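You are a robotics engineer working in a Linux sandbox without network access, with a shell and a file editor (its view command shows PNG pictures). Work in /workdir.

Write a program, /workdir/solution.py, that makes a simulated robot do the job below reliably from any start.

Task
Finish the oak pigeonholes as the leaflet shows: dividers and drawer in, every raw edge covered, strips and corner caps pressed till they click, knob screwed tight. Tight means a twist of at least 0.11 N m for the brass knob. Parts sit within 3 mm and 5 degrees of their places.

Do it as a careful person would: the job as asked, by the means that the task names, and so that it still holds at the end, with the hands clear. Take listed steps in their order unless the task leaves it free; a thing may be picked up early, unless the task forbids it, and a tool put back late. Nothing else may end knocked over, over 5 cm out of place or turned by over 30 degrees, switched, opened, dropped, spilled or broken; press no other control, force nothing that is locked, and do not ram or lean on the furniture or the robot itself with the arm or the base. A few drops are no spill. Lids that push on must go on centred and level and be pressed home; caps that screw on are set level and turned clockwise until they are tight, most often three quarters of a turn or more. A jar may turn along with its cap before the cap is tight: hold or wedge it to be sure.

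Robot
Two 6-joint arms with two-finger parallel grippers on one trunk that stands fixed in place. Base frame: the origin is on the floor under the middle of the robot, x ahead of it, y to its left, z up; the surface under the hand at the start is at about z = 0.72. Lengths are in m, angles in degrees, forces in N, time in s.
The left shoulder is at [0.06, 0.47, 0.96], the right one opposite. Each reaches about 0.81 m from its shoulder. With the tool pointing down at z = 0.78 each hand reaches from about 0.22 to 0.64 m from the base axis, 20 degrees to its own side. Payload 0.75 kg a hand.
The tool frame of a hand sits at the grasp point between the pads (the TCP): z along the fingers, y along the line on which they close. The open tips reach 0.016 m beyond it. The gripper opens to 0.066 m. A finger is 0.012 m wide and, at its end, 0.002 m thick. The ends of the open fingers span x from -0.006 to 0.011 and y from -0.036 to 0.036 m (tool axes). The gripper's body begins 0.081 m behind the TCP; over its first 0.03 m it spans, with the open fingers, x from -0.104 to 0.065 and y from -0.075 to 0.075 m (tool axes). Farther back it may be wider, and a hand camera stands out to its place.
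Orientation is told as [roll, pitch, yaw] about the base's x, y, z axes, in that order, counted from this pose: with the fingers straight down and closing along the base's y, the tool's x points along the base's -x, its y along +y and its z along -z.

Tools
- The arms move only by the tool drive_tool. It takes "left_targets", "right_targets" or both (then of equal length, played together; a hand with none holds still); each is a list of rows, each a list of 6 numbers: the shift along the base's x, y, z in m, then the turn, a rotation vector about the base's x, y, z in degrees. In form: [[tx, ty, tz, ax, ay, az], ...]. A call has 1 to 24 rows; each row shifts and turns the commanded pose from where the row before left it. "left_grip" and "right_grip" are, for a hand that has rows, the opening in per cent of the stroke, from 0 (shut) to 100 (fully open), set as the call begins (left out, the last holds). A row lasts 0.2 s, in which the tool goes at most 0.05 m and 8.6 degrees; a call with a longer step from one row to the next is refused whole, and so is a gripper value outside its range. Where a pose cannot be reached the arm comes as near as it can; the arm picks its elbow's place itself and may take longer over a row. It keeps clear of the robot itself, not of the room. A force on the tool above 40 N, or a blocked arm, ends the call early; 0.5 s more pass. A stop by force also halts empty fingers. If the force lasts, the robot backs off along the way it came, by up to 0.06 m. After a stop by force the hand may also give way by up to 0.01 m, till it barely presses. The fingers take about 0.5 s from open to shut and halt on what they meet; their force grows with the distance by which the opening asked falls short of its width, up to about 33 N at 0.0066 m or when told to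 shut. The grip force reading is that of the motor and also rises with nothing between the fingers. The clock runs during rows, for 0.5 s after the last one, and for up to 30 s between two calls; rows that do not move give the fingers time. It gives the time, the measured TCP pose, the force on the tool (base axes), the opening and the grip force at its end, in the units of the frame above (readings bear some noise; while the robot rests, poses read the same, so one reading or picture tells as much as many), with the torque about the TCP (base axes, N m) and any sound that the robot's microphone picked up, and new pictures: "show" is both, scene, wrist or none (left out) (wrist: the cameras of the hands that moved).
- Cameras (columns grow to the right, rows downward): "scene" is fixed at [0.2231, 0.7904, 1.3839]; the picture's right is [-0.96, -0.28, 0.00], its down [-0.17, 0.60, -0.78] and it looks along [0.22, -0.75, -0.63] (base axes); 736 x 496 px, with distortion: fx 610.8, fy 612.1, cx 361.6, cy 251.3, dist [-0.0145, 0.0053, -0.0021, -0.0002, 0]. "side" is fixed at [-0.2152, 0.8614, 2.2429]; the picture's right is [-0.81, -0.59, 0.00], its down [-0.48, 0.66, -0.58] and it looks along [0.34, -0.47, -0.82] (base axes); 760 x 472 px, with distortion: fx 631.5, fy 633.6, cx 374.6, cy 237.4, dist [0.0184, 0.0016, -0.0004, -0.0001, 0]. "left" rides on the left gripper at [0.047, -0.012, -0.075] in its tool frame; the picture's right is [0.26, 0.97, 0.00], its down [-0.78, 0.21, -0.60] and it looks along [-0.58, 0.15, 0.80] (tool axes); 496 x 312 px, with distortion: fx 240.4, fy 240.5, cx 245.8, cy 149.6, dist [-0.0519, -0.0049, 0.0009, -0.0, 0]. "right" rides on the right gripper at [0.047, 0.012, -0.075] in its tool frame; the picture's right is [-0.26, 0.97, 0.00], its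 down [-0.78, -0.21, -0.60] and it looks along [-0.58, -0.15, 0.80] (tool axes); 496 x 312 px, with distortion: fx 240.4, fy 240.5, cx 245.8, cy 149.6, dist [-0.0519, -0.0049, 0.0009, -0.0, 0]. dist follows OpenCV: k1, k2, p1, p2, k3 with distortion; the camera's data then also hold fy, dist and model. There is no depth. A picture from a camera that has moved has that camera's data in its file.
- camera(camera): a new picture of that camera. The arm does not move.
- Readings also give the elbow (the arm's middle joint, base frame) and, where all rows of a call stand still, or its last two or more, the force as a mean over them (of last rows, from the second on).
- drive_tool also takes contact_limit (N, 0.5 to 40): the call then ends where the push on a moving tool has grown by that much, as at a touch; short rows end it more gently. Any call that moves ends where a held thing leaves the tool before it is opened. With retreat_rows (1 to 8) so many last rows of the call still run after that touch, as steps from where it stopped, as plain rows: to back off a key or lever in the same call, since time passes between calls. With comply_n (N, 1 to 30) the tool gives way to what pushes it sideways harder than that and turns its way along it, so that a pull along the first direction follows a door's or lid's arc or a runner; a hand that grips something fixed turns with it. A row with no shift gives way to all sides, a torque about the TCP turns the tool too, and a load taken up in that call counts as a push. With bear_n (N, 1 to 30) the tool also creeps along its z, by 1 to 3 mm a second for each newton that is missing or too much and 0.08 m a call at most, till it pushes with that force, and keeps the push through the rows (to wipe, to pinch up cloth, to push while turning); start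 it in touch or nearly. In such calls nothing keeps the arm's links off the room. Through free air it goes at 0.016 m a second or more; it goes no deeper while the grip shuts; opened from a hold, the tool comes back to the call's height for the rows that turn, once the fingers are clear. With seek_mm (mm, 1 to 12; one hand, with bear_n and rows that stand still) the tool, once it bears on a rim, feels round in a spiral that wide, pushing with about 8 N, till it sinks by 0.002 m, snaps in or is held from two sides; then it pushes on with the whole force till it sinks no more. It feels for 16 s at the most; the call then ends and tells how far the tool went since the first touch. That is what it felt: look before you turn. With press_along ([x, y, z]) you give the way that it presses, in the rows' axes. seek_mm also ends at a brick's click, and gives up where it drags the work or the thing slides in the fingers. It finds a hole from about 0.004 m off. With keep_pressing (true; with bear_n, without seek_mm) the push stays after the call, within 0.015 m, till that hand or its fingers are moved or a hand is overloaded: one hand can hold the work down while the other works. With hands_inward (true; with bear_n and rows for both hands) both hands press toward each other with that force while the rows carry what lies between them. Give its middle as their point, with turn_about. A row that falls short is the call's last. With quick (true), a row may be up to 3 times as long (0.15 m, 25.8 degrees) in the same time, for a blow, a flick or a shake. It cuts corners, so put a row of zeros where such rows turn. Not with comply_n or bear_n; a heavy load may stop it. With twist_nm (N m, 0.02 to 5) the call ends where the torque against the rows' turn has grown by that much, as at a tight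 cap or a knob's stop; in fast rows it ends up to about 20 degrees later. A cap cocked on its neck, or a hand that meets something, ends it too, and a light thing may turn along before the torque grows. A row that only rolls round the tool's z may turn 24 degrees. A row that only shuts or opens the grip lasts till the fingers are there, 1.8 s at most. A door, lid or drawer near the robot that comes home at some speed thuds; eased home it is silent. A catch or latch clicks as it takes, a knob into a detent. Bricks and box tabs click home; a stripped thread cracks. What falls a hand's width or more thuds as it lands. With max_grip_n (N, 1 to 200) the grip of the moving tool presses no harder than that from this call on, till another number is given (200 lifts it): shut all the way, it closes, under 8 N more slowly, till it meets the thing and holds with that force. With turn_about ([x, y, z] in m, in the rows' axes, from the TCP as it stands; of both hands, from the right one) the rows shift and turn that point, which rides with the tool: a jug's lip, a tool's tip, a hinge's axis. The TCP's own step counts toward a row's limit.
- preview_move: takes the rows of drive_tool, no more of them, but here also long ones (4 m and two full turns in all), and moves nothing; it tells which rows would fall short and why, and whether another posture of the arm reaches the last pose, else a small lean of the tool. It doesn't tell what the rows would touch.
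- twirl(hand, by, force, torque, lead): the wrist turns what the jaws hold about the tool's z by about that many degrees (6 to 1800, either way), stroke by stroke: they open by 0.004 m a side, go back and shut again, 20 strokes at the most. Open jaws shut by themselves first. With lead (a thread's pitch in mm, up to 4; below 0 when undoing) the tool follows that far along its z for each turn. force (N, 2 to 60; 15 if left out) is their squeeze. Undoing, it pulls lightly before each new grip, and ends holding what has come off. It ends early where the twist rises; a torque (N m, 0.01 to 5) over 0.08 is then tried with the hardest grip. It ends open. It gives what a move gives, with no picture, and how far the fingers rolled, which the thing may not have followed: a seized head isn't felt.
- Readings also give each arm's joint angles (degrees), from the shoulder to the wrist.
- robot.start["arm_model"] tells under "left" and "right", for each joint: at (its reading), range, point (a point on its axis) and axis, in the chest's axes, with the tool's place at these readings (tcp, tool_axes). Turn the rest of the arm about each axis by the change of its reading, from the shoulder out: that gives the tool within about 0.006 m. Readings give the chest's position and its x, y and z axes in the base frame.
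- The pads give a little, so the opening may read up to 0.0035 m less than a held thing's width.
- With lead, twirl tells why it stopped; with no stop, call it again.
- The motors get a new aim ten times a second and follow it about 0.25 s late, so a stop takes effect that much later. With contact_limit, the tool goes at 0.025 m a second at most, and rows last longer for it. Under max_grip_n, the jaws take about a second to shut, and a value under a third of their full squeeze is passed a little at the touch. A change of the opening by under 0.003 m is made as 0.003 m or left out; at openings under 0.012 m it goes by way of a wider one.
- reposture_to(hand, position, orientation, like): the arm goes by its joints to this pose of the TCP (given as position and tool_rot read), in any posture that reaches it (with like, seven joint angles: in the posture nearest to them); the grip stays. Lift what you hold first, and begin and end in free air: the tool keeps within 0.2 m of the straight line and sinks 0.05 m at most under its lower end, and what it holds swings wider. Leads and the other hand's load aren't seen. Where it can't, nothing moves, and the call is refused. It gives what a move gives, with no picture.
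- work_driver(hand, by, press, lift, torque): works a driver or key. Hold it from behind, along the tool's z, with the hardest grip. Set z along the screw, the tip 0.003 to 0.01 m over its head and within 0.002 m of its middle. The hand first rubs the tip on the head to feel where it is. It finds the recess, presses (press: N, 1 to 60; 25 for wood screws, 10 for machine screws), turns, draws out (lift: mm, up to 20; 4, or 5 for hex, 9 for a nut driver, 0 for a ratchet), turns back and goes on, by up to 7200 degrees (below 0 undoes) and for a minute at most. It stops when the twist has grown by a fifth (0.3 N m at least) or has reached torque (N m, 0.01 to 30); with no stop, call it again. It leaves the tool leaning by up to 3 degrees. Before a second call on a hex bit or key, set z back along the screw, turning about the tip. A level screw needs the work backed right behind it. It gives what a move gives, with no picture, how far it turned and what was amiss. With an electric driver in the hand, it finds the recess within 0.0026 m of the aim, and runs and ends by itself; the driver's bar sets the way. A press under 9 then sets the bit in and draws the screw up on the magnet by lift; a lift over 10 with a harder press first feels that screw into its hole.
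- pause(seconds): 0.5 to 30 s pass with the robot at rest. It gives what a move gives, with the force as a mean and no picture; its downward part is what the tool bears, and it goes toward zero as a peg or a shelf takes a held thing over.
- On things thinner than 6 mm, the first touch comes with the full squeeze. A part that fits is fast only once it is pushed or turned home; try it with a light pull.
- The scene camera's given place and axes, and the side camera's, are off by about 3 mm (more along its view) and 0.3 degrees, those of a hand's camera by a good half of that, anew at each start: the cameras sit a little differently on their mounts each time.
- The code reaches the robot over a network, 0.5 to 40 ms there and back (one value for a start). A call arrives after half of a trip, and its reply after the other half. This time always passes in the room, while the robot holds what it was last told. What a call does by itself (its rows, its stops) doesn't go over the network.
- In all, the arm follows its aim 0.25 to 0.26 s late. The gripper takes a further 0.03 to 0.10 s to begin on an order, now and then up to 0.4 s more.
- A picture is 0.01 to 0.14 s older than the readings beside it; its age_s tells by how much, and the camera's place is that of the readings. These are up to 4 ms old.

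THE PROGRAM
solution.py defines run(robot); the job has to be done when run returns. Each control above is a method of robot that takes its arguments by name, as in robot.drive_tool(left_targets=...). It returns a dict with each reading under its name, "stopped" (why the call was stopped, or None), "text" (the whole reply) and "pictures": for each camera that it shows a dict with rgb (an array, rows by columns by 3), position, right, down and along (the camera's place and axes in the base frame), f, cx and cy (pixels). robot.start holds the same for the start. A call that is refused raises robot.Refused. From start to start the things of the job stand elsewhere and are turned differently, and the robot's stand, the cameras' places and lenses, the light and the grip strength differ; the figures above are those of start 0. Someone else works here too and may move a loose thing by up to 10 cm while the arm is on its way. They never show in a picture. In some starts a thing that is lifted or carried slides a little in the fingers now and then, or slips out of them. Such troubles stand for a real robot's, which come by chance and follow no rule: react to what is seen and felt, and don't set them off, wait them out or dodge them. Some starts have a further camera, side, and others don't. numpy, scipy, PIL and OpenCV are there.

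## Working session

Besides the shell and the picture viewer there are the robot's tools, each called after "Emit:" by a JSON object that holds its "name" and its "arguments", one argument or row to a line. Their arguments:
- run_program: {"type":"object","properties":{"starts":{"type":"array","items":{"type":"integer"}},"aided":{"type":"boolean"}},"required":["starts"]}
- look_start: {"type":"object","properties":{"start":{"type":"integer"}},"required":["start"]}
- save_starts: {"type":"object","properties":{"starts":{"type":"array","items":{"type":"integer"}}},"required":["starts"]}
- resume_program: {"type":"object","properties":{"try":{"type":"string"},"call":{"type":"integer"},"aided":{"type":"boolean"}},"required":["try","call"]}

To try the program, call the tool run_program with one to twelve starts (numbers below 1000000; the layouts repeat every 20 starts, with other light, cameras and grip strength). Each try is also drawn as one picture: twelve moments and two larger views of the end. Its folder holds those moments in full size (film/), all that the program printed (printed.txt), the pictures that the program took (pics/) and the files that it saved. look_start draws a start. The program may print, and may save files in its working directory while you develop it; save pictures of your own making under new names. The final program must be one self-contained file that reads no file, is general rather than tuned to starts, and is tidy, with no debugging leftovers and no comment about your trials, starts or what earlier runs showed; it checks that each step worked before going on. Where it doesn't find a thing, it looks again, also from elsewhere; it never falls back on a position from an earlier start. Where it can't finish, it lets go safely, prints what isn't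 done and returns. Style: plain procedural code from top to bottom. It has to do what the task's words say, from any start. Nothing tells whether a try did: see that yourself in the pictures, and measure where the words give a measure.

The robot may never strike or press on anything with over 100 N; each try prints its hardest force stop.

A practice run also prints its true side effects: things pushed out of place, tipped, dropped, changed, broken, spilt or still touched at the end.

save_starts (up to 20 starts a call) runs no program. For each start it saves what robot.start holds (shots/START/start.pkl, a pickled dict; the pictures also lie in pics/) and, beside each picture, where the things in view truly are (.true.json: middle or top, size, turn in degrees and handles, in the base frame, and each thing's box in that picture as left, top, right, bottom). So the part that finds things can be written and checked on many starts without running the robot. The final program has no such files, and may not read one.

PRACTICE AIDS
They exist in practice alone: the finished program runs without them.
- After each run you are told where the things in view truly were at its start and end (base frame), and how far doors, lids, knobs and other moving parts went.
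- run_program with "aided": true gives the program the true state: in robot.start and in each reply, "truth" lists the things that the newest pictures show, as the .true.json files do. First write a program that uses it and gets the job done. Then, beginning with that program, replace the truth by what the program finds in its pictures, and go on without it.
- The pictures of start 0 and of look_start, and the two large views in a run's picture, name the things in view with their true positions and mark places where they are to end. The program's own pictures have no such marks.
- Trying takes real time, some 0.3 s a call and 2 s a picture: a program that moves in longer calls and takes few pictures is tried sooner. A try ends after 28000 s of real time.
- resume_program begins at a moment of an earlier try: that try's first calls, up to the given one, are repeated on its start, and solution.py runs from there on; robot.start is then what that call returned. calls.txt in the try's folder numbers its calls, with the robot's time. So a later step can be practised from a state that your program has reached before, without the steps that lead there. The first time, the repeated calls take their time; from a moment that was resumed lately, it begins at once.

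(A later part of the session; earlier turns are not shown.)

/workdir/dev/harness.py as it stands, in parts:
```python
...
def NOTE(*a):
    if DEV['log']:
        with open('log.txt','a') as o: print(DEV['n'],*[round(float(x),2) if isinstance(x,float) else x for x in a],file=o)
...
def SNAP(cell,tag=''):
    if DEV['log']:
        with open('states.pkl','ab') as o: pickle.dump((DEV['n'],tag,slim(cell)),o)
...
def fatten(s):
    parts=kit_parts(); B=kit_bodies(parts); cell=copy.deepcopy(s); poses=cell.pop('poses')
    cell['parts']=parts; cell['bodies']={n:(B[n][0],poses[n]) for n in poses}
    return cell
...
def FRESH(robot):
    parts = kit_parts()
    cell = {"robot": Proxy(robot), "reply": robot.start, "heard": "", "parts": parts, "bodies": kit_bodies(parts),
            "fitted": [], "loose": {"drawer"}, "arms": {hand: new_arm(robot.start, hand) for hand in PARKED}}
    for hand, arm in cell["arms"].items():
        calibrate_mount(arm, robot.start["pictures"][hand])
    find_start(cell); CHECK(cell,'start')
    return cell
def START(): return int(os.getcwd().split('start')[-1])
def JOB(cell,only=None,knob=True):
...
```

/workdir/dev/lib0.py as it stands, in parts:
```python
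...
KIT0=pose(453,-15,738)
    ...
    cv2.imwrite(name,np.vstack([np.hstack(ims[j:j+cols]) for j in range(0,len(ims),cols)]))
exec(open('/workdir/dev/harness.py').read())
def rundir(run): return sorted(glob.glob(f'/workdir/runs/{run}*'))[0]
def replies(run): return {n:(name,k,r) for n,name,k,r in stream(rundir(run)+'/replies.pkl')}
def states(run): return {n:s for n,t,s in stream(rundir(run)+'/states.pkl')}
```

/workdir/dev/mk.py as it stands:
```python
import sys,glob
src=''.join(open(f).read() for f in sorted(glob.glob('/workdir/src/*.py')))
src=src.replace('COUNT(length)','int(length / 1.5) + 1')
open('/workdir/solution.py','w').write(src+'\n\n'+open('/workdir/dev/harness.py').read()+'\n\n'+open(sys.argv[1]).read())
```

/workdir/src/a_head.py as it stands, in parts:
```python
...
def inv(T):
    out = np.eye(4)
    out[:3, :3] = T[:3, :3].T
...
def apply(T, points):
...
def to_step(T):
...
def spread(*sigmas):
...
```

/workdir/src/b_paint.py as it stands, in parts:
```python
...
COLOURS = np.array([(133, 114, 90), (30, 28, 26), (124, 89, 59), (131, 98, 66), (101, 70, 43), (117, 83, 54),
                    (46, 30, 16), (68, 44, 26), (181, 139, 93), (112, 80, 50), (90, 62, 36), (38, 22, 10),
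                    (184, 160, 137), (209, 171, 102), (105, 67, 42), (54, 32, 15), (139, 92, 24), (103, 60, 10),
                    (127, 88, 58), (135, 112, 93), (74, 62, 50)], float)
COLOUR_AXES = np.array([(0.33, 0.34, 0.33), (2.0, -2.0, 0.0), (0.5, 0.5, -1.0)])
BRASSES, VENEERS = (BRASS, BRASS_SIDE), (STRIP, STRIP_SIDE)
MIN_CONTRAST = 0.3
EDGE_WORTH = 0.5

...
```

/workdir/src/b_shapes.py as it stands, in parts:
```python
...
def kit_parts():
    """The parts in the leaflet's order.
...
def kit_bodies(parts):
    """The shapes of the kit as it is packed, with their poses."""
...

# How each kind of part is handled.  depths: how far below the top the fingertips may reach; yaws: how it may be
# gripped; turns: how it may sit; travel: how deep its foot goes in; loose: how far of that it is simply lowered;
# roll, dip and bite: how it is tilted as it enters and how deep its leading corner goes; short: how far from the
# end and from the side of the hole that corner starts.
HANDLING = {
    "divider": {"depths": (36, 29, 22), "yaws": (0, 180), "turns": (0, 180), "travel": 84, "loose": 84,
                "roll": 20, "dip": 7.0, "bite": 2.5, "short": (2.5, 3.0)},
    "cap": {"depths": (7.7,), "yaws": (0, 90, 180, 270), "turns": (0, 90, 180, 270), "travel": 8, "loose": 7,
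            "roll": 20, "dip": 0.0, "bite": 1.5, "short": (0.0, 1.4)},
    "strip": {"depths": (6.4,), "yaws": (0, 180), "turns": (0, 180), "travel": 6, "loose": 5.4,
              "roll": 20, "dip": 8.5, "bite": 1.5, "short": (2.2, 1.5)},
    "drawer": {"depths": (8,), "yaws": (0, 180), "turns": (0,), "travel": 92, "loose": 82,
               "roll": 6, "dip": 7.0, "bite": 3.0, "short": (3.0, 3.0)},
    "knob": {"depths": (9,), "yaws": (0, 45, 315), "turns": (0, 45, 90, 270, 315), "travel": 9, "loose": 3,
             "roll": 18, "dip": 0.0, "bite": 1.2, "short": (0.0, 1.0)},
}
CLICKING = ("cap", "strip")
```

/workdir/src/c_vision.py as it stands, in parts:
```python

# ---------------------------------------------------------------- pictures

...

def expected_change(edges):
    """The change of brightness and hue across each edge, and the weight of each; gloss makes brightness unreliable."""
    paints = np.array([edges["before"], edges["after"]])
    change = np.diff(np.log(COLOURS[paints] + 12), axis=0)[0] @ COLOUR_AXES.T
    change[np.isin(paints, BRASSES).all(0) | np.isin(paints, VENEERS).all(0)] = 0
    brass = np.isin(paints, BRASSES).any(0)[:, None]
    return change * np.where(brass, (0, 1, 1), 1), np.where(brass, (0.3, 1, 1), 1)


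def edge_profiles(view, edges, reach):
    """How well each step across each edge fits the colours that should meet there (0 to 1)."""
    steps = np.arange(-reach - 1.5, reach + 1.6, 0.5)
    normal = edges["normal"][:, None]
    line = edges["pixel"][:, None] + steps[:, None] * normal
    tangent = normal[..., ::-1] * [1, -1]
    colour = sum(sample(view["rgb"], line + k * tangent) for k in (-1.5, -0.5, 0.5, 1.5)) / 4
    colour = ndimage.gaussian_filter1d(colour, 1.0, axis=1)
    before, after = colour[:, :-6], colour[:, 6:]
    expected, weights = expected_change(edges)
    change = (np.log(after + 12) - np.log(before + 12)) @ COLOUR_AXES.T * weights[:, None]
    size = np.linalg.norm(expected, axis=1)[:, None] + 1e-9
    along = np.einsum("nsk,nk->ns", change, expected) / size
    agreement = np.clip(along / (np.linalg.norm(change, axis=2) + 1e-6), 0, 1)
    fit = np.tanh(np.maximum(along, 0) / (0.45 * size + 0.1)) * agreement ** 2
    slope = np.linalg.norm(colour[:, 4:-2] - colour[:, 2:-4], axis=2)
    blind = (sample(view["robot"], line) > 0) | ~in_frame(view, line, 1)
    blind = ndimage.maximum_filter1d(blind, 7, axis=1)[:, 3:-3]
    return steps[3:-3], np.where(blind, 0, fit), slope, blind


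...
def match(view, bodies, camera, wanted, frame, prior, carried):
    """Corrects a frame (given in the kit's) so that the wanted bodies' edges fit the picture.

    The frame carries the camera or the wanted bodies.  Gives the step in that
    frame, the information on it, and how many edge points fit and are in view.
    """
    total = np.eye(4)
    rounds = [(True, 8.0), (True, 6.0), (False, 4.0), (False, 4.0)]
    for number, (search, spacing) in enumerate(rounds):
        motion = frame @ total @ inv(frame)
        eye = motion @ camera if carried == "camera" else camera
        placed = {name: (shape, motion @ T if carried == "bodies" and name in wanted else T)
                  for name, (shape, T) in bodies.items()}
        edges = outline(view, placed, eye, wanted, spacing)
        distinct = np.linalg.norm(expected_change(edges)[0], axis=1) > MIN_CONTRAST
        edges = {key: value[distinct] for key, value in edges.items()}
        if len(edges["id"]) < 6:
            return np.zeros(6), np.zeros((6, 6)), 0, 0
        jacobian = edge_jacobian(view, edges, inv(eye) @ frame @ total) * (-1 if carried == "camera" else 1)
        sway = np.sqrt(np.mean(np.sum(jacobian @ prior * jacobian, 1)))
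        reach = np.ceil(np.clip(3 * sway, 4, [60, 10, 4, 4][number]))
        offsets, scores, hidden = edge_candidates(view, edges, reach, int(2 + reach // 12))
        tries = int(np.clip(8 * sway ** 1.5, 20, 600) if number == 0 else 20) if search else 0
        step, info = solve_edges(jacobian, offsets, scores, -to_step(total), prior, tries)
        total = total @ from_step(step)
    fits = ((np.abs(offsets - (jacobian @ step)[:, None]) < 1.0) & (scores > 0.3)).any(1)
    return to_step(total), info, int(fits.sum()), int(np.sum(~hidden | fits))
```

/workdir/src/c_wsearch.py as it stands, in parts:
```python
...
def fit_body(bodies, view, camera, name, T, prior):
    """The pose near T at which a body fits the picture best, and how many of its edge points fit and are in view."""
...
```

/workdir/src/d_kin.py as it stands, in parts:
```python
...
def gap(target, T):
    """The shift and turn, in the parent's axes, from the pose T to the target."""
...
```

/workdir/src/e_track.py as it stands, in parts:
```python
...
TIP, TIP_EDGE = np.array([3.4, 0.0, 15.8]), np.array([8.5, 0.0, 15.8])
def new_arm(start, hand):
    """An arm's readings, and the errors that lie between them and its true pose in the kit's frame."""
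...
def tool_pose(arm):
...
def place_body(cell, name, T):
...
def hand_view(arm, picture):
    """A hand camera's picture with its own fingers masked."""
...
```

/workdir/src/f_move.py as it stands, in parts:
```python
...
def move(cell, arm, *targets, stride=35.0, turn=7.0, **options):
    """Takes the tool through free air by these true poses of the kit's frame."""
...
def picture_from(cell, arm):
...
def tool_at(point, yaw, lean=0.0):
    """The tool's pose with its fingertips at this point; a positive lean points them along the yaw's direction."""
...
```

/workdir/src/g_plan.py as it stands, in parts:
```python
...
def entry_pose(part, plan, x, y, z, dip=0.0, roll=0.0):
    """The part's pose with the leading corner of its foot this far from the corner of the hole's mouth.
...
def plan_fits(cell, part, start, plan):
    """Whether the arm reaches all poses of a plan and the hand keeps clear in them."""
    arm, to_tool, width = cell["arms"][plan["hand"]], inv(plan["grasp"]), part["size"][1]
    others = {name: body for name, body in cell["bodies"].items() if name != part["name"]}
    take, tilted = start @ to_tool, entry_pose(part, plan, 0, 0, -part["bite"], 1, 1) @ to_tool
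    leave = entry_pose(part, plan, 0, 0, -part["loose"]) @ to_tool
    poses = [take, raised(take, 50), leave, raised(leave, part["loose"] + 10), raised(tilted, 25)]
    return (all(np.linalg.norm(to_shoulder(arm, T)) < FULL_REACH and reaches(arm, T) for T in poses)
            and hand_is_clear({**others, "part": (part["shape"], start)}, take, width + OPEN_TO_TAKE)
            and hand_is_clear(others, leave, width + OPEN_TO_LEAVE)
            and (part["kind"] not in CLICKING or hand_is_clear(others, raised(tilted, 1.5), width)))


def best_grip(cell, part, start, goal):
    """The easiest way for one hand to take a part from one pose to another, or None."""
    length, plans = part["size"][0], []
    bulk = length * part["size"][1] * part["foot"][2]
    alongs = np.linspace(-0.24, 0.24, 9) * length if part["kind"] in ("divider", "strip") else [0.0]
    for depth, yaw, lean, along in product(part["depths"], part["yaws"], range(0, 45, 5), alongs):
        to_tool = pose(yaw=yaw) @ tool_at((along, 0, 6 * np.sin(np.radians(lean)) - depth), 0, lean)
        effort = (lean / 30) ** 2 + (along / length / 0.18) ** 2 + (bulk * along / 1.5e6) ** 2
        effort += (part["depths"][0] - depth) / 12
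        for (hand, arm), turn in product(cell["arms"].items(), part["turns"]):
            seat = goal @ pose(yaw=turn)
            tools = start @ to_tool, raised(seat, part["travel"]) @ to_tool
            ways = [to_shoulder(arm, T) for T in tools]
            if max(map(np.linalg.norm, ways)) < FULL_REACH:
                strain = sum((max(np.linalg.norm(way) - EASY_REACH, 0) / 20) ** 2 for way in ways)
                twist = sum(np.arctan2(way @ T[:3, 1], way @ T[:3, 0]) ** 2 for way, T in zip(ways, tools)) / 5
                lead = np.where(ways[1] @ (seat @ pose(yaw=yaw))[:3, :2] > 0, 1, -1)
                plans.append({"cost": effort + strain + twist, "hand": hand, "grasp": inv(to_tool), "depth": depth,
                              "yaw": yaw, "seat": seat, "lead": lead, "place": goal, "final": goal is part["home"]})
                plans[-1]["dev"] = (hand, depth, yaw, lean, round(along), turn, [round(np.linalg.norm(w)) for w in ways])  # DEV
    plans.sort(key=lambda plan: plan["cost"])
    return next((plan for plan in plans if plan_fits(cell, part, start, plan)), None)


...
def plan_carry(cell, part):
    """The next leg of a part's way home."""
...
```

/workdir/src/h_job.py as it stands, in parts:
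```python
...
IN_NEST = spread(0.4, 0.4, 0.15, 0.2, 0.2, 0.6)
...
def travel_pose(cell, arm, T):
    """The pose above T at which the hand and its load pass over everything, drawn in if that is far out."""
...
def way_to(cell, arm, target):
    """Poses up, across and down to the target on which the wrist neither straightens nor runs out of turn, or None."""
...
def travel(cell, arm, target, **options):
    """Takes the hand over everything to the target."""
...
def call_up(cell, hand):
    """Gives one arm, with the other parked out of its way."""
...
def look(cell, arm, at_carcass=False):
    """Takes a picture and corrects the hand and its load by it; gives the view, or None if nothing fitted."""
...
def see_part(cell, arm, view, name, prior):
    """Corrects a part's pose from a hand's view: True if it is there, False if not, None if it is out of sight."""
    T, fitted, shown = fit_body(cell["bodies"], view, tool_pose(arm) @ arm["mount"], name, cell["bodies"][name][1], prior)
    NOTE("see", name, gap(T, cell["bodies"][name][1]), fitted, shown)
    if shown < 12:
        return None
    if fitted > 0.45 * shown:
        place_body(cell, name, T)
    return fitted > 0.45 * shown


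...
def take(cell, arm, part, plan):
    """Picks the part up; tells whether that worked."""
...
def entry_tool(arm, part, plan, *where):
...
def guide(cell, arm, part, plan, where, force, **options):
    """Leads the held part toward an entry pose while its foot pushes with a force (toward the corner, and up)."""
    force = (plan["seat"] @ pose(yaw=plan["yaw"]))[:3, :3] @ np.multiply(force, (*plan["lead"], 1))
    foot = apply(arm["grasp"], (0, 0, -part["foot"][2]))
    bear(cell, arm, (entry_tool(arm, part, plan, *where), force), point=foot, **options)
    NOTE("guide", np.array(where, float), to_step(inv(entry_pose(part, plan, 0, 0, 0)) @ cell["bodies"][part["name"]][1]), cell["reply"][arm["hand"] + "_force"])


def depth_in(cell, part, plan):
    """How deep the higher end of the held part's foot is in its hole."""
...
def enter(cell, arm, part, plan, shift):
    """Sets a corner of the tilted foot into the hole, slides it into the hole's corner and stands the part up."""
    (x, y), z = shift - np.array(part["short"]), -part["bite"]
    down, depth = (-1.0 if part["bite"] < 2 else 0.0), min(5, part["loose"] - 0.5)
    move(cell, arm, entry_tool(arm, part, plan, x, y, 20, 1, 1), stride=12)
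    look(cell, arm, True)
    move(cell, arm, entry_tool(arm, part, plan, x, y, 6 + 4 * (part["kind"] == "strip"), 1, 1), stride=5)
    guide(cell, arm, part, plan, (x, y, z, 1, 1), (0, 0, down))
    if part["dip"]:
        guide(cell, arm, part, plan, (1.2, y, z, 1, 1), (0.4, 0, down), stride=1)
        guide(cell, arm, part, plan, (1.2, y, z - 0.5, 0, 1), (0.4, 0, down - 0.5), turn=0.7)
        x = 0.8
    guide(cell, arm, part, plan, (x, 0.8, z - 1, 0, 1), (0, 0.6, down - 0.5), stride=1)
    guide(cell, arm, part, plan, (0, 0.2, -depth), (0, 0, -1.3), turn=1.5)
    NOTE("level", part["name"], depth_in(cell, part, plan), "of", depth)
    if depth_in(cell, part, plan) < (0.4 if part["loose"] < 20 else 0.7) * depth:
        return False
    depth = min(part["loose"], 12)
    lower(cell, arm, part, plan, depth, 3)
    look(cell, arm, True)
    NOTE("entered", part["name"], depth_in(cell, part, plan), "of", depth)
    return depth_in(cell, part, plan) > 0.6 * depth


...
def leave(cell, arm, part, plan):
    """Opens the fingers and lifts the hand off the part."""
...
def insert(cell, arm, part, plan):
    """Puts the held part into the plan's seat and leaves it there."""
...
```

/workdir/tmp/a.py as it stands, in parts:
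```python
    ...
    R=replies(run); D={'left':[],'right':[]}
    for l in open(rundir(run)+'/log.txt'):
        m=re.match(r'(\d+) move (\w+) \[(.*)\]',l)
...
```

View /workdir/tmp/m.png

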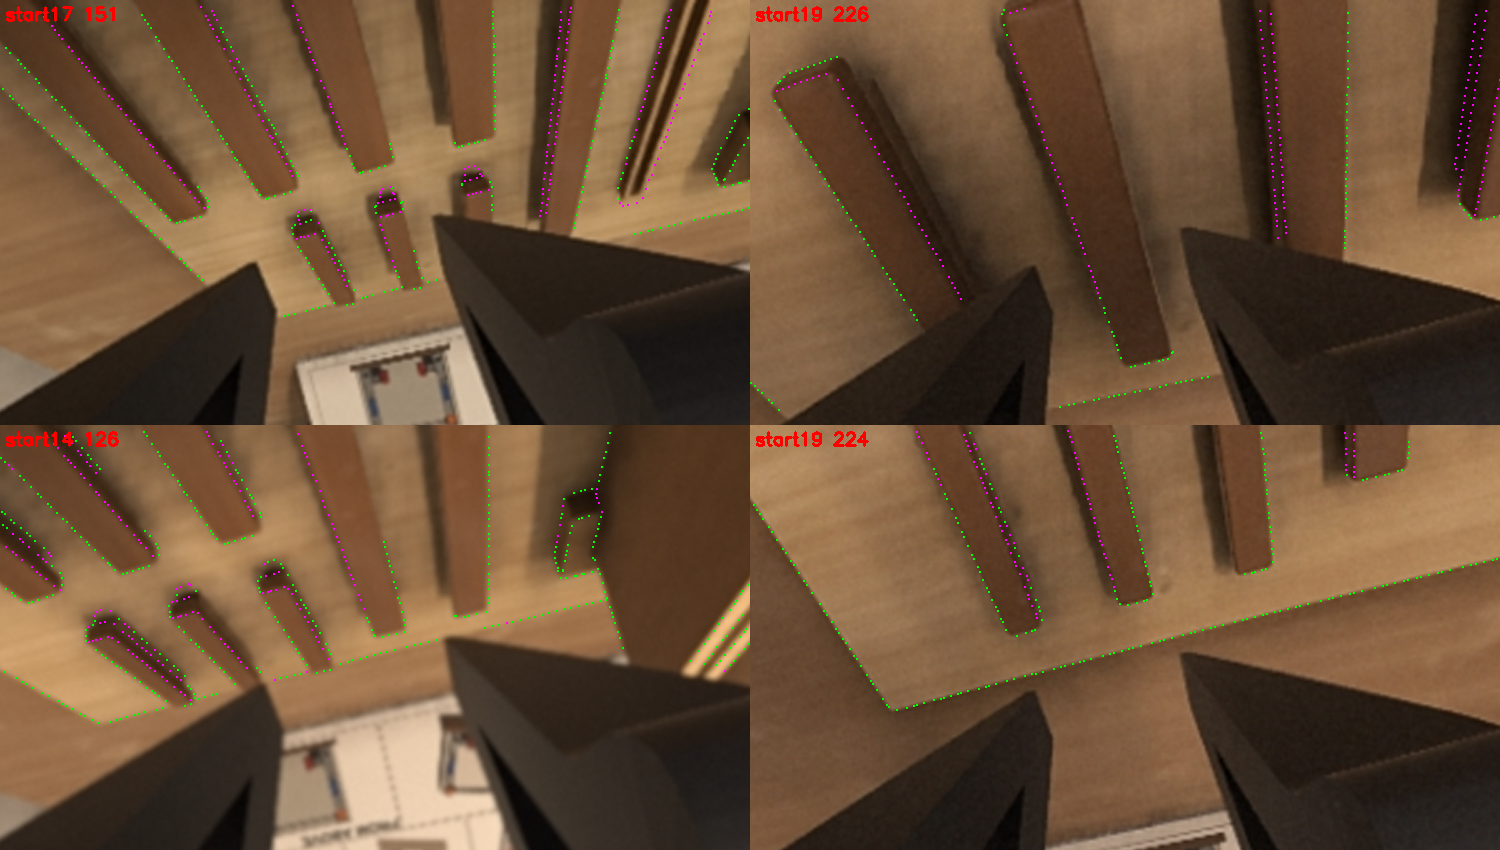

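```bash
cd /workdir; cat > tmp/e.py <<'E'
import sys,re; sys.path.insert(0,'/workdir/dev')
from lib0 import *
import collections
out=collections.defaultdict(list); H=[]
for run in ['019_start14','019_start15','019_start16','019_start17','019_start18','019_start19']:
    R=replies(run); S=states(run); parts=kit_parts(); cur=None
    for l in open(rundir(run)+'/log.txt'):
        m=re.match(r'(\d+) see (.*?) \[',l)
        if not m or m[2]=='drawer' or int(m[1]) not in S: continue
        n,name=int(m[1]),m[2]; c=fatten(S[n])
        if np.linalg.norm(c['bodies'][name][1][:3,3]-parts[name]['nest'][:3,3])>8: continue
        (h,p),=R[n][2]['pictures'].items(); a=c['arms'][h]; v=hand_view(a,p)
        T,f,s=fit_body(c['bodies'],v,tool_pose(a)@a['mount'],name,parts[name]['nest'],IN_NEST)
        out[parts[name]['kind']].append(np.r_[gap(T,parts[name]['nest']),f/max(s,1),s])
        B=dict(c['bodies']); B.pop(name)
        if parts[name]['kind']=='strip':
            cam=tool_pose(a)@a['mount']; st,_,f,s=match(v,c['bodies'],cam,[k for k in c['bodies'] if k!='drawer'],cam,spread(1,1,1,.2,.2,.2),'camera'); H.append(np.r_[st,f/s])
for k,o in out.items():
    o=np.array(o); print(k,len(o),'mean',o.mean(0),'sd',o.std(0)[:6],'ratio',np.sort(o[:,6])[:6])
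H=np.array(H); print(H.mean(0),H.std(0))
E
python3 tmp/e.py
python3 - <<'E'
def between_(f,a,b,new):
    s=open(f).read(); i=s.index(a); j=s.index(b,i); open(f,'w').write(s[:i]+new+s[j:])
def sub(f,a,b):
    s=open(f).read(); assert s.count(a)==1,(f,a,s.count(a)); open(f,'w').write(s.replace(a,b))
V='src/c_vision.py'
between_(V,'def expected_change','def edge_profiles','''def expected_change(edges):
    """The change of brightness and hue across each edge; none can be told between two glossy faces."""
    paints = np.array([edges["before"], edges["after"]])
    change = np.diff(np.log(COLOURS[paints] + 12), axis=0)[0] @ COLOUR_AXES.T
    change[np.isin(paints, BRASSES).all(0) | np.isin(paints, VENEERS).all(0)] = 0
    return change


def likeness(change, expected):
    """How well the changes of colour seen along each line agree with the one expected there (0 to 1)."""
    size = np.linalg.norm(expected, axis=1)[:, None] + 1e-9
    along = np.maximum(np.einsum("nsk,nk->ns", change, expected) / size, 0)
    agreement = along / (np.linalg.norm(change, axis=2) + 1e-6)
    return np.tanh(along / (0.45 * size + 0.1)) * agreement ** 2 * (size > MIN_HUE_CONTRAST)


''')
between_(V,'    expected, weights = expected_change','    slope = ','''    change, expected = (np.log(after + 12) - np.log(before + 12)) @ COLOUR_AXES.T, expected_change(edges)
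    # Shadows and gloss can reverse the change of brightness, but leave that of hue.
    fit = np.maximum(likeness(change, expected), 0.9 * likeness(change * (0.15, 1, 1), expected * (0, 1, 1)))
''')
sub(V,'expected_change(edges)[0], axis=1)','expected_change(edges), axis=1)')
sub('src/b_paint.py','MIN_CONTRAST = 0.3\n','MIN_CONTRAST, MIN_HUE_CONTRAST = 0.3, 0.2\n')
E
python3 tmp/e.py
```

```text
cap 24 mean [ 0.06 -0.09 -0.    0.   -0.   -0.02  0.88 22.67] sd [0.12 0.1  0.01 0.   0.   0.02] ratio [0.   0.   0.88 0.88 0.88 0.91]
strip 36 mean [ 0.    0.06  0.   -0.   -0.    0.02  0.59 58.08] sd [0.04 0.26 0.01 0.   0.03 0.22] ratio [0.3  0.32 0.36 0.38 0.44 0.47]
divider 18 mean [ -0.     0.02  -0.03  -0.01  -0.03   0.01   0.91 161.67] sd [0.03 0.01 0.01 0.01 0.02 0.03] ratio [0.83 0.84 0.84 0.85 0.89 0.89]
knob 4 mean [ 0.37 -0.01  0.03 -0.01 -0.01  0.    0.94 30.5 ] sd [0.03 0.07 0.01 0.01 0.01 0.01] ratio [0.88 0.88 1.   1.  ]
[-0.1   0.04 -0.08  0.02  0.03  0.04  0.73] [0.36 0.11 0.41 0.05 0.09 0.09 0.12]
cap 24 mean [ 0.06 -0.09 -0.    0.   -0.   -0.02  0.88 22.67] sd [0.11 0.1  0.01 0.   0.   0.02] ratio [0.   0.   0.88 0.88 0.88 0.91]
strip 36 mean [ 0.    0.18 -0.   -0.   -0.   -0.03  0.81 58.19] sd [0.04 0.17 0.01 0.01 0.03 0.13] ratio [0.58 0.66 0.7  0.7  0.71 0.72]
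divider 18 mean [ -0.     0.02  -0.03  -0.01  -0.03   0.01   0.91 161.67] sd [0.03 0.01 0.01 0.01 0.02 0.03] ratio [0.83 0.84 0.84 0.85 0.89 0.89]
knob 4 mean [ 0.36 -0.06  0.03 -0.01 -0.01  0.    0.93 30.5 ] sd [0.04 0.12 0.01 0.01 0.   0.01] ratio [0.85 0.88 1.   1.  ]
[-0.11  0.04 -0.05  0.02  0.02  0.03  0.78] [0.38 0.12 0.36 0.04 0.1  0.08 0.11]
```

```bash
cd /workdir; python3 - <<'E'
def between_(f,a,b,new):
    s=open(f).read(); i=s.index(a); j=s.index(b,i) if b else len(s); open(f,'w').write(s[:i]+new+s[j:])
def sub(f,a,b):
    s=open(f).read(); assert s.count(a)==1,(f,a,s.count(a)); open(f,'w').write(s.replace(a,b))
between_('src/b_shapes.py','# How each kind of part is handled',None,'''# How each kind of part is handled.
#   depths, alongs, yaws: how far below its top, where along its length and which ways round it may be gripped
#   turns: which ways round it may sit
#   travel, loose: how deep its foot goes in, and how far of that it is simply lowered
#   dip, roll: how it is tilted as it enters (mm from end to end, degrees)
#   short: how far from the end and from the side of the hole its leading corner comes down
#   entry: that corner's way in; each stage is x, y (None: still short), z, the shares of dip and roll, and the push
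MIDDLING = np.linspace(-0.24, 0.24, 9)
PANEL_ENTRY = [(None, None, -2.5, 1, 1, (0, 0, 0)), (1.2, None, -2.5, 1, 1, (0.4, 0, 0)),
               (1.2, None, -3, 0, 1, (0.4, 0, -0.5)), (0.8, 0.8, -3.5, 0, 1, (0, 0.6, -0.5)),
               (0, 0.2, -5, 0, 0, (0, 0, -1.3))]
STRIP_ENTRY = [(None, None, -2, 1, 1, (0, 0, -1)), (2.5, 1.2, -3, 1, 1, (1, 0.6, -1)),
               (2, 1, -3.5, 0, 1, (1, 0.6, -2.5)), (1.2, 1, -5, 0, 0.4, (0.6, 0.6, -2.5)),
               (0.5, 0.3, -5.4, 0, 0, (0, 0, -2.5))]
CAP_ENTRY = [(None, None, -1.5, 1, 1, (0, 0, -1)), (None, 0.8, -2.5, 0, 1, (0, 0.6, -1.5)),
             (0, 0.2, -5, 0, 0, (0, 0, -1.3))]
KNOB_ENTRY = [(None, None, -1.2, 1, 1, (0, 0, -1)), (None, 0.8, -2.2, 0, 1, (0, 0.6, -1.5)),
              (0, 0.2, -2.5, 0, 0, (0, 0, -1.3))]
HANDLING = {
    "divider": {"depths": (36, 29, 22), "alongs": MIDDLING, "yaws": (0, 180), "turns": (0, 180), "travel": 84,
                "loose": 84, "dip": 7, "roll": 20, "short": (2.5, 3), "entry": PANEL_ENTRY},
    "cap": {"depths": (7.7,), "alongs": (0,), "yaws": (0, 90, 180, 270), "turns": (0, 90, 180, 270), "travel": 8,
            "loose": 7, "dip": 0, "roll": 20, "short": (0, 1.4), "entry": CAP_ENTRY},
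    "strip": {"depths": (6.4,), "alongs": MIDDLING, "yaws": (0, 180), "turns": (0, 180), "travel": 6,
              "loose": 5.4, "dip": 8.5, "roll": 20, "short": (2.5, 1.5), "entry": STRIP_ENTRY},
    "drawer": {"depths": (8,), "alongs": (0,), "yaws": (0, 180), "turns": (0,), "travel": 92,
               "loose": 82, "dip": 7, "roll": 6, "short": (3, 3), "entry": PANEL_ENTRY},
    "knob": {"depths": (9,), "alongs": (0,), "yaws": (0, 45, 315), "turns": (0, 45, 90, 270, 315), "travel": 9,
             "loose": 3, "dip": 0, "roll": 18, "short": (0, 1), "entry": KNOB_ENTRY},
}
CLICKING = ("cap", "strip")
''')
G='src/g_plan.py'
sub(G,'''    alongs = np.linspace(-0.24, 0.24, 9) * length if part["kind"] in ("divider", "strip") else [0.0]
''','''    alongs = np.multiply(part["alongs"], length)
''')
sub(G,'entry_pose(part, plan, 0, 0, -part["bite"], 1, 1)','entry_pose(part, plan, 0, 0, part["entry"][0][2], 1, 1)')
H='src/h_job.py'
sub(H,'''    foot = apply(arm["grasp"], (0, 0, -part["foot"][2]))
    bear''','''    foot = apply(arm["grasp"], (apply(inv(arm["grasp"]), TIP)[0], 0, -part["foot"][2]))
    bear''')
between_(H,'    (x, y), z = shift','    NOTE("level"','''    short = shift - np.array(part["short"])
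    move(cell, arm, entry_tool(arm, part, plan, *short, 20, 1, 1), stride=12)
    look(cell, arm, True)
    move(cell, arm, entry_tool(arm, part, plan, *short, 6 + 4 * (part["kind"] == "strip"), 1, 1), stride=5)
    for x, y, z, dip, roll, force in part["entry"]:
        where = short[0] if x is None else x, short[1] if y is None else y, z, dip, roll
        guide(cell, arm, part, plan, where, force, stride=1.5, turn=1.2)
    depth = -part["entry"][-1][2]
''')
sub(H,'''    if fitted > 0.45 * shown:
        place_body(cell, name, T)
    return fitted > 0.45 * shown''','''    if fitted > 0.45 * shown:
        place_body(cell, name, T)
    return fitted > (0.45 if name in cell["loose"] else 0.25) * shown''')
E
cat > tmp/j3.py <<'E'
OLD=[(None,None,-1.5,1,1,(0,0,-1)),(1.2,None,-1.5,1,1,(.4,0,-1)),(1.2,None,-2,0,1,(.4,0,-1.5)),(.8,.8,-2.5,0,1,(0,.6,-1.5)),(0,.2,-4.9,0,0,(0,0,-1.3))]
def watch(cell,tag):
    L=cell['arms']['left']; v=picture_from(cell,L); SNAP(cell); NOTE('watch',tag)
def trials(cell,name,n,variants,watching=False):
    global guide
    part=cell['parts'][name]; plan=plan_carry(cell,part); NOTE('PLAN',name,plan['dev'])
    arm=call_up(cell,plan['hand']); g0=guide
    if watching:
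        L=cell['arms']['left']; travel(cell,L,tool_at((95,215,150),-90,35)); look(cell,L,True)
    for i in range(n):
        if not arm['held']:
            while not take(cell,arm,part,plan): pass
            travel(cell, arm, travel_pose(cell, arm, entry_tool(arm, part, plan, 0, 0, 20, 1, 1))); look(cell, arm, True)
        v=(i+START()//2)%len(variants); part.update(variants[v]); cell['heard']=''
        if watching and i<2:
            def guide(*a,**k): g0(*a,**k); watch(cell,a[4])
        ok=enter(cell,arm,part,plan,(0,0)); guide=g0
        guide(cell,arm,part,plan,(0,0,-6),(0,0,-4)); d=depth_in(cell,part,plan); T=cell['bodies'][name][1]
        NOTE('TRIAL',i,'variant',v,ok,d,to_step(inv(plan['seat'])@T),cell['heard'])
        guide(cell,arm,part,plan,(0,0,-5.4),(0,0,0))
        if 'snap' in cell['heard']: return
        if ok and (inv(plan['seat'])@T)[2,3]<1.2: leave(cell,arm,part,plan)
        else: guide(cell,arm,part,plan,(0,0,15),(0,0,0),stride=4)
def run(robot):
    cell=FRESH(robot); JOB(cell,['far right cap','far left cap'],False)
    part=cell['parts']['far strip']
    if START()%2: part['alongs']=(-0.39,)
    try: trials(cell,'far strip',8,[{'entry':STRIP_ENTRY,'dip':18},{'entry':STRIP_ENTRY,'dip':11}],START()<22)
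    except Exception: NOTE('FAILED',traceback.format_exc())
E
python3 dev/mk.py tmp/j3.py; cat > tmp/a.py <<'E'
import sys; sys.path.insert(0,'/workdir/dev')
from lib0 import *
st=pickle.load(open('shots/3/start.pkl','rb'))
parts=kit_parts()
cell={'parts':parts,'bodies':kit_bodies(parts),'arms':{h:new_arm(st,h) for h in('left','right')},'fitted':[]}
for a in cell['arms'].values(): a['base']=inv(KIT0)
for n,p in parts.items():
    if n=='far strip': break
    place_body(cell,n,p['home']); cell['fitted'].append(n)
p['alongs']=(-.39,); plan=best_grip(cell,p,p['nest'],p['home']); print(plan['dev'],plan['cost'],plan['lead'])
print(plan_carry(cell,p)['dev'])
L=cell['arms']['left']; print(way_to(cell,L,tool_at((95,215,150),-90,35)) is not None)
E
python3 tmp/a.py
```

```text
('right', 6.4, 0, 25, -105, 0, [288, 565]) 23.536201116129078 [-1  1]
('right', 6.4, 0, 25, -105, 0, [288, 565])
True
```

```bash
cd /workdir; ls; wc -l src/*.py; cat tmp/j3.py; cat dev/harness.py; cat dev/mk.py
```

```text
dev
old
pics
runs
shots
solution.py
src
start0
tmp
   63 src/a_head.py
   65 src/b_paint.py
  146 src/b_shapes.py
  237 src/c_vision.py
   67 src/c_wsearch.py
   76 src/d_kin.py
  151 src/e_track.py
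  114 src/f_move.py
  111 src/g_plan.py
  388 src/h_job.py
 1418 total
OLD=[(None,None,-1.5,1,1,(0,0,-1)),(1.2,None,-1.5,1,1,(.4,0,-1)),(1.2,None,-2,0,1,(.4,0,-1.5)),(.8,.8,-2.5,0,1,(0,.6,-1.5)),(0,.2,-4.9,0,0,(0,0,-1.3))]
def watch(cell,tag):
    L=cell['arms']['left']; v=picture_from(cell,L); SNAP(cell); NOTE('watch',tag)
def trials(cell,name,n,variants,watching=False):
    global guide
    part=cell['parts'][name]; plan=plan_carry(cell,part); NOTE('PLAN',name,plan['dev'])
    arm=call_up(cell,plan['hand']); g0=guide
    if watching:
        L=cell['arms']['left']; travel(cell,L,tool_at((95,215,150),-90,35)); look(cell,L,True)
    for i in range(n):
        if not arm['held']:
            while not take(cell,arm,part,plan): pass
            travel(cell, arm, travel_pose(cell, arm, entry_tool(arm, part, plan, 0, 0, 20, 1, 1))); look(cell, arm, True)
        v=(i+START()//2)%len(variants); part.update(variants[v]); cell['heard']=''
        if watching and i<2:
            def guide(*a,**k): g0(*a,**k); watch(cell,a[4])
        ok=enter(cell,arm,part,plan,(0,0)); guide=g0
        guide(cell,arm,part,plan,(0,0,-6),(0,0,-4)); d=depth_in(cell,part,plan); T=cell['bodies'][name][1]
        NOTE('TRIAL',i,'variant',v,ok,d,to_step(inv(plan['seat'])@T),cell['heard'])
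        guide(cell,arm,part,plan,(0,0,-5.4),(0,0,0))
        if 'snap' in cell['heard']: return
        if ok and (inv(plan['seat'])@T)[2,3]<1.2: leave(cell,arm,part,plan)
        else: guide(cell,arm,part,plan,(0,0,15),(0,0,0),stride=4)
def run(robot):
    cell=FRESH(robot); JOB(cell,['far right cap','far left cap'],False)
    part=cell['parts']['far strip']
    if START()%2: part['alongs']=(-0.39,)
    try: trials(cell,'far strip',8,[{'entry':STRIP_ENTRY,'dip':18},{'entry':STRIP_ENTRY,'dip':11}],START()<22)
    except Exception: NOTE('FAILED',traceback.format_exc())
# dev-only: logging proxy, checkpoints
import pickle,time,copy,os,traceback
np.set_printoptions(precision=2,suppress=True,linewidth=250)
DEV={'n':0,'t0':time.time(),'log':False}
def NOTE(*a):
    if DEV['log']:
        with open('log.txt','a') as o: print(DEV['n'],*[round(float(x),2) if isinstance(x,float) else x for x in a],file=o)
class Proxy:
    def __init__(s,robot): s._r=robot; s.start=robot.start; s.Refused=robot.Refused; DEV['log']=True
    def __getattr__(s,name):
        f=getattr(s._r,name)
        def call(**k):
            r=f(**k); DEV['n']+=1
            ex=[l for l in r['text'].split('\n') if not l.startswith(('left_','right_','chest','clock','left joints','right joints'))]
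            if ex and name!='camera': NOTE('***',name,ex)
            DEV['last']=r
            with open('replies.pkl','ab') as o: pickle.dump((DEV['n'],name,k,r),o)
            return r
        return call
def slim(cell):
    return copy.deepcopy({k:v for k,v in cell.items() if k not in('robot','reply','bodies','parts')})|{'poses':{n:b[1].copy() for n,b in cell['bodies'].items()}}
def SNAP(cell,tag=''):
    if DEV['log']:
        with open('states.pkl','ab') as o: pickle.dump((DEV['n'],tag,slim(cell)),o)
def CHECK(cell,tag):
    SNAP(cell,'CHECK '+tag); NOTE('== CHECK',tag,'clock',cell['reply']['clock'],'real',round(time.time()-DEV['t0']),'cpu',round(time.process_time()))
def stream(path):
    with open(path,'rb') as f:
        while True:
            try: yield pickle.load(f)
            except (EOFError,pickle.UnpicklingError): return
def fatten(s):
    parts=kit_parts(); B=kit_bodies(parts); cell=copy.deepcopy(s); poses=cell.pop('poses')
    cell['parts']=parts; cell['bodies']={n:(B[n][0],poses[n]) for n in poses}
    return cell
def RESUME(robot,run,call):
    import glob
    d=sorted(glob.glob(f'/workdir/runs/{run}*'))[0]
    s=[s for n,t,s in stream(d+'/states.pkl') if n==call][-1]
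    cell=fatten(s); cell['robot']=Proxy(robot); cell['reply']=robot.start; DEV['n']=call
    return cell
def FRESH(robot):
    parts = kit_parts()
    cell = {"robot": Proxy(robot), "reply": robot.start, "heard": "", "parts": parts, "bodies": kit_bodies(parts),
            "fitted": [], "loose": {"drawer"}, "arms": {hand: new_arm(robot.start, hand) for hand in PARKED}}
    for hand, arm in cell["arms"].items():
        calibrate_mount(arm, robot.start["pictures"][hand])
    find_start(cell); CHECK(cell,'start')
    return cell
def START(): return int(os.getcwd().split('start')[-1])
def JOB(cell,only=None,knob=True):
    try:
        for name,part in cell['parts'].items():
            if name not in cell['fitted'] and (only is None or name in only):
                fit_part(cell,part); CHECK(cell,name)
        if knob: tighten_knob(cell); CHECK(cell,'tight')
    except Exception:
        NOTE('FAILED',traceback.format_exc()); print(traceback.format_exc()[-300:]); CHECK(cell,'failed')
import sys,glob
src=''.join(open(f).read() for f in sorted(glob.glob('/workdir/src/*.py')))
src=src.replace('COUNT(length)','int(length / 1.5) + 1')
open('/workdir/solution.py','w').write(src+'\n\n'+open('/workdir/dev/harness.py').read()+'\n\n'+open(sys.argv[1]).read())
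```

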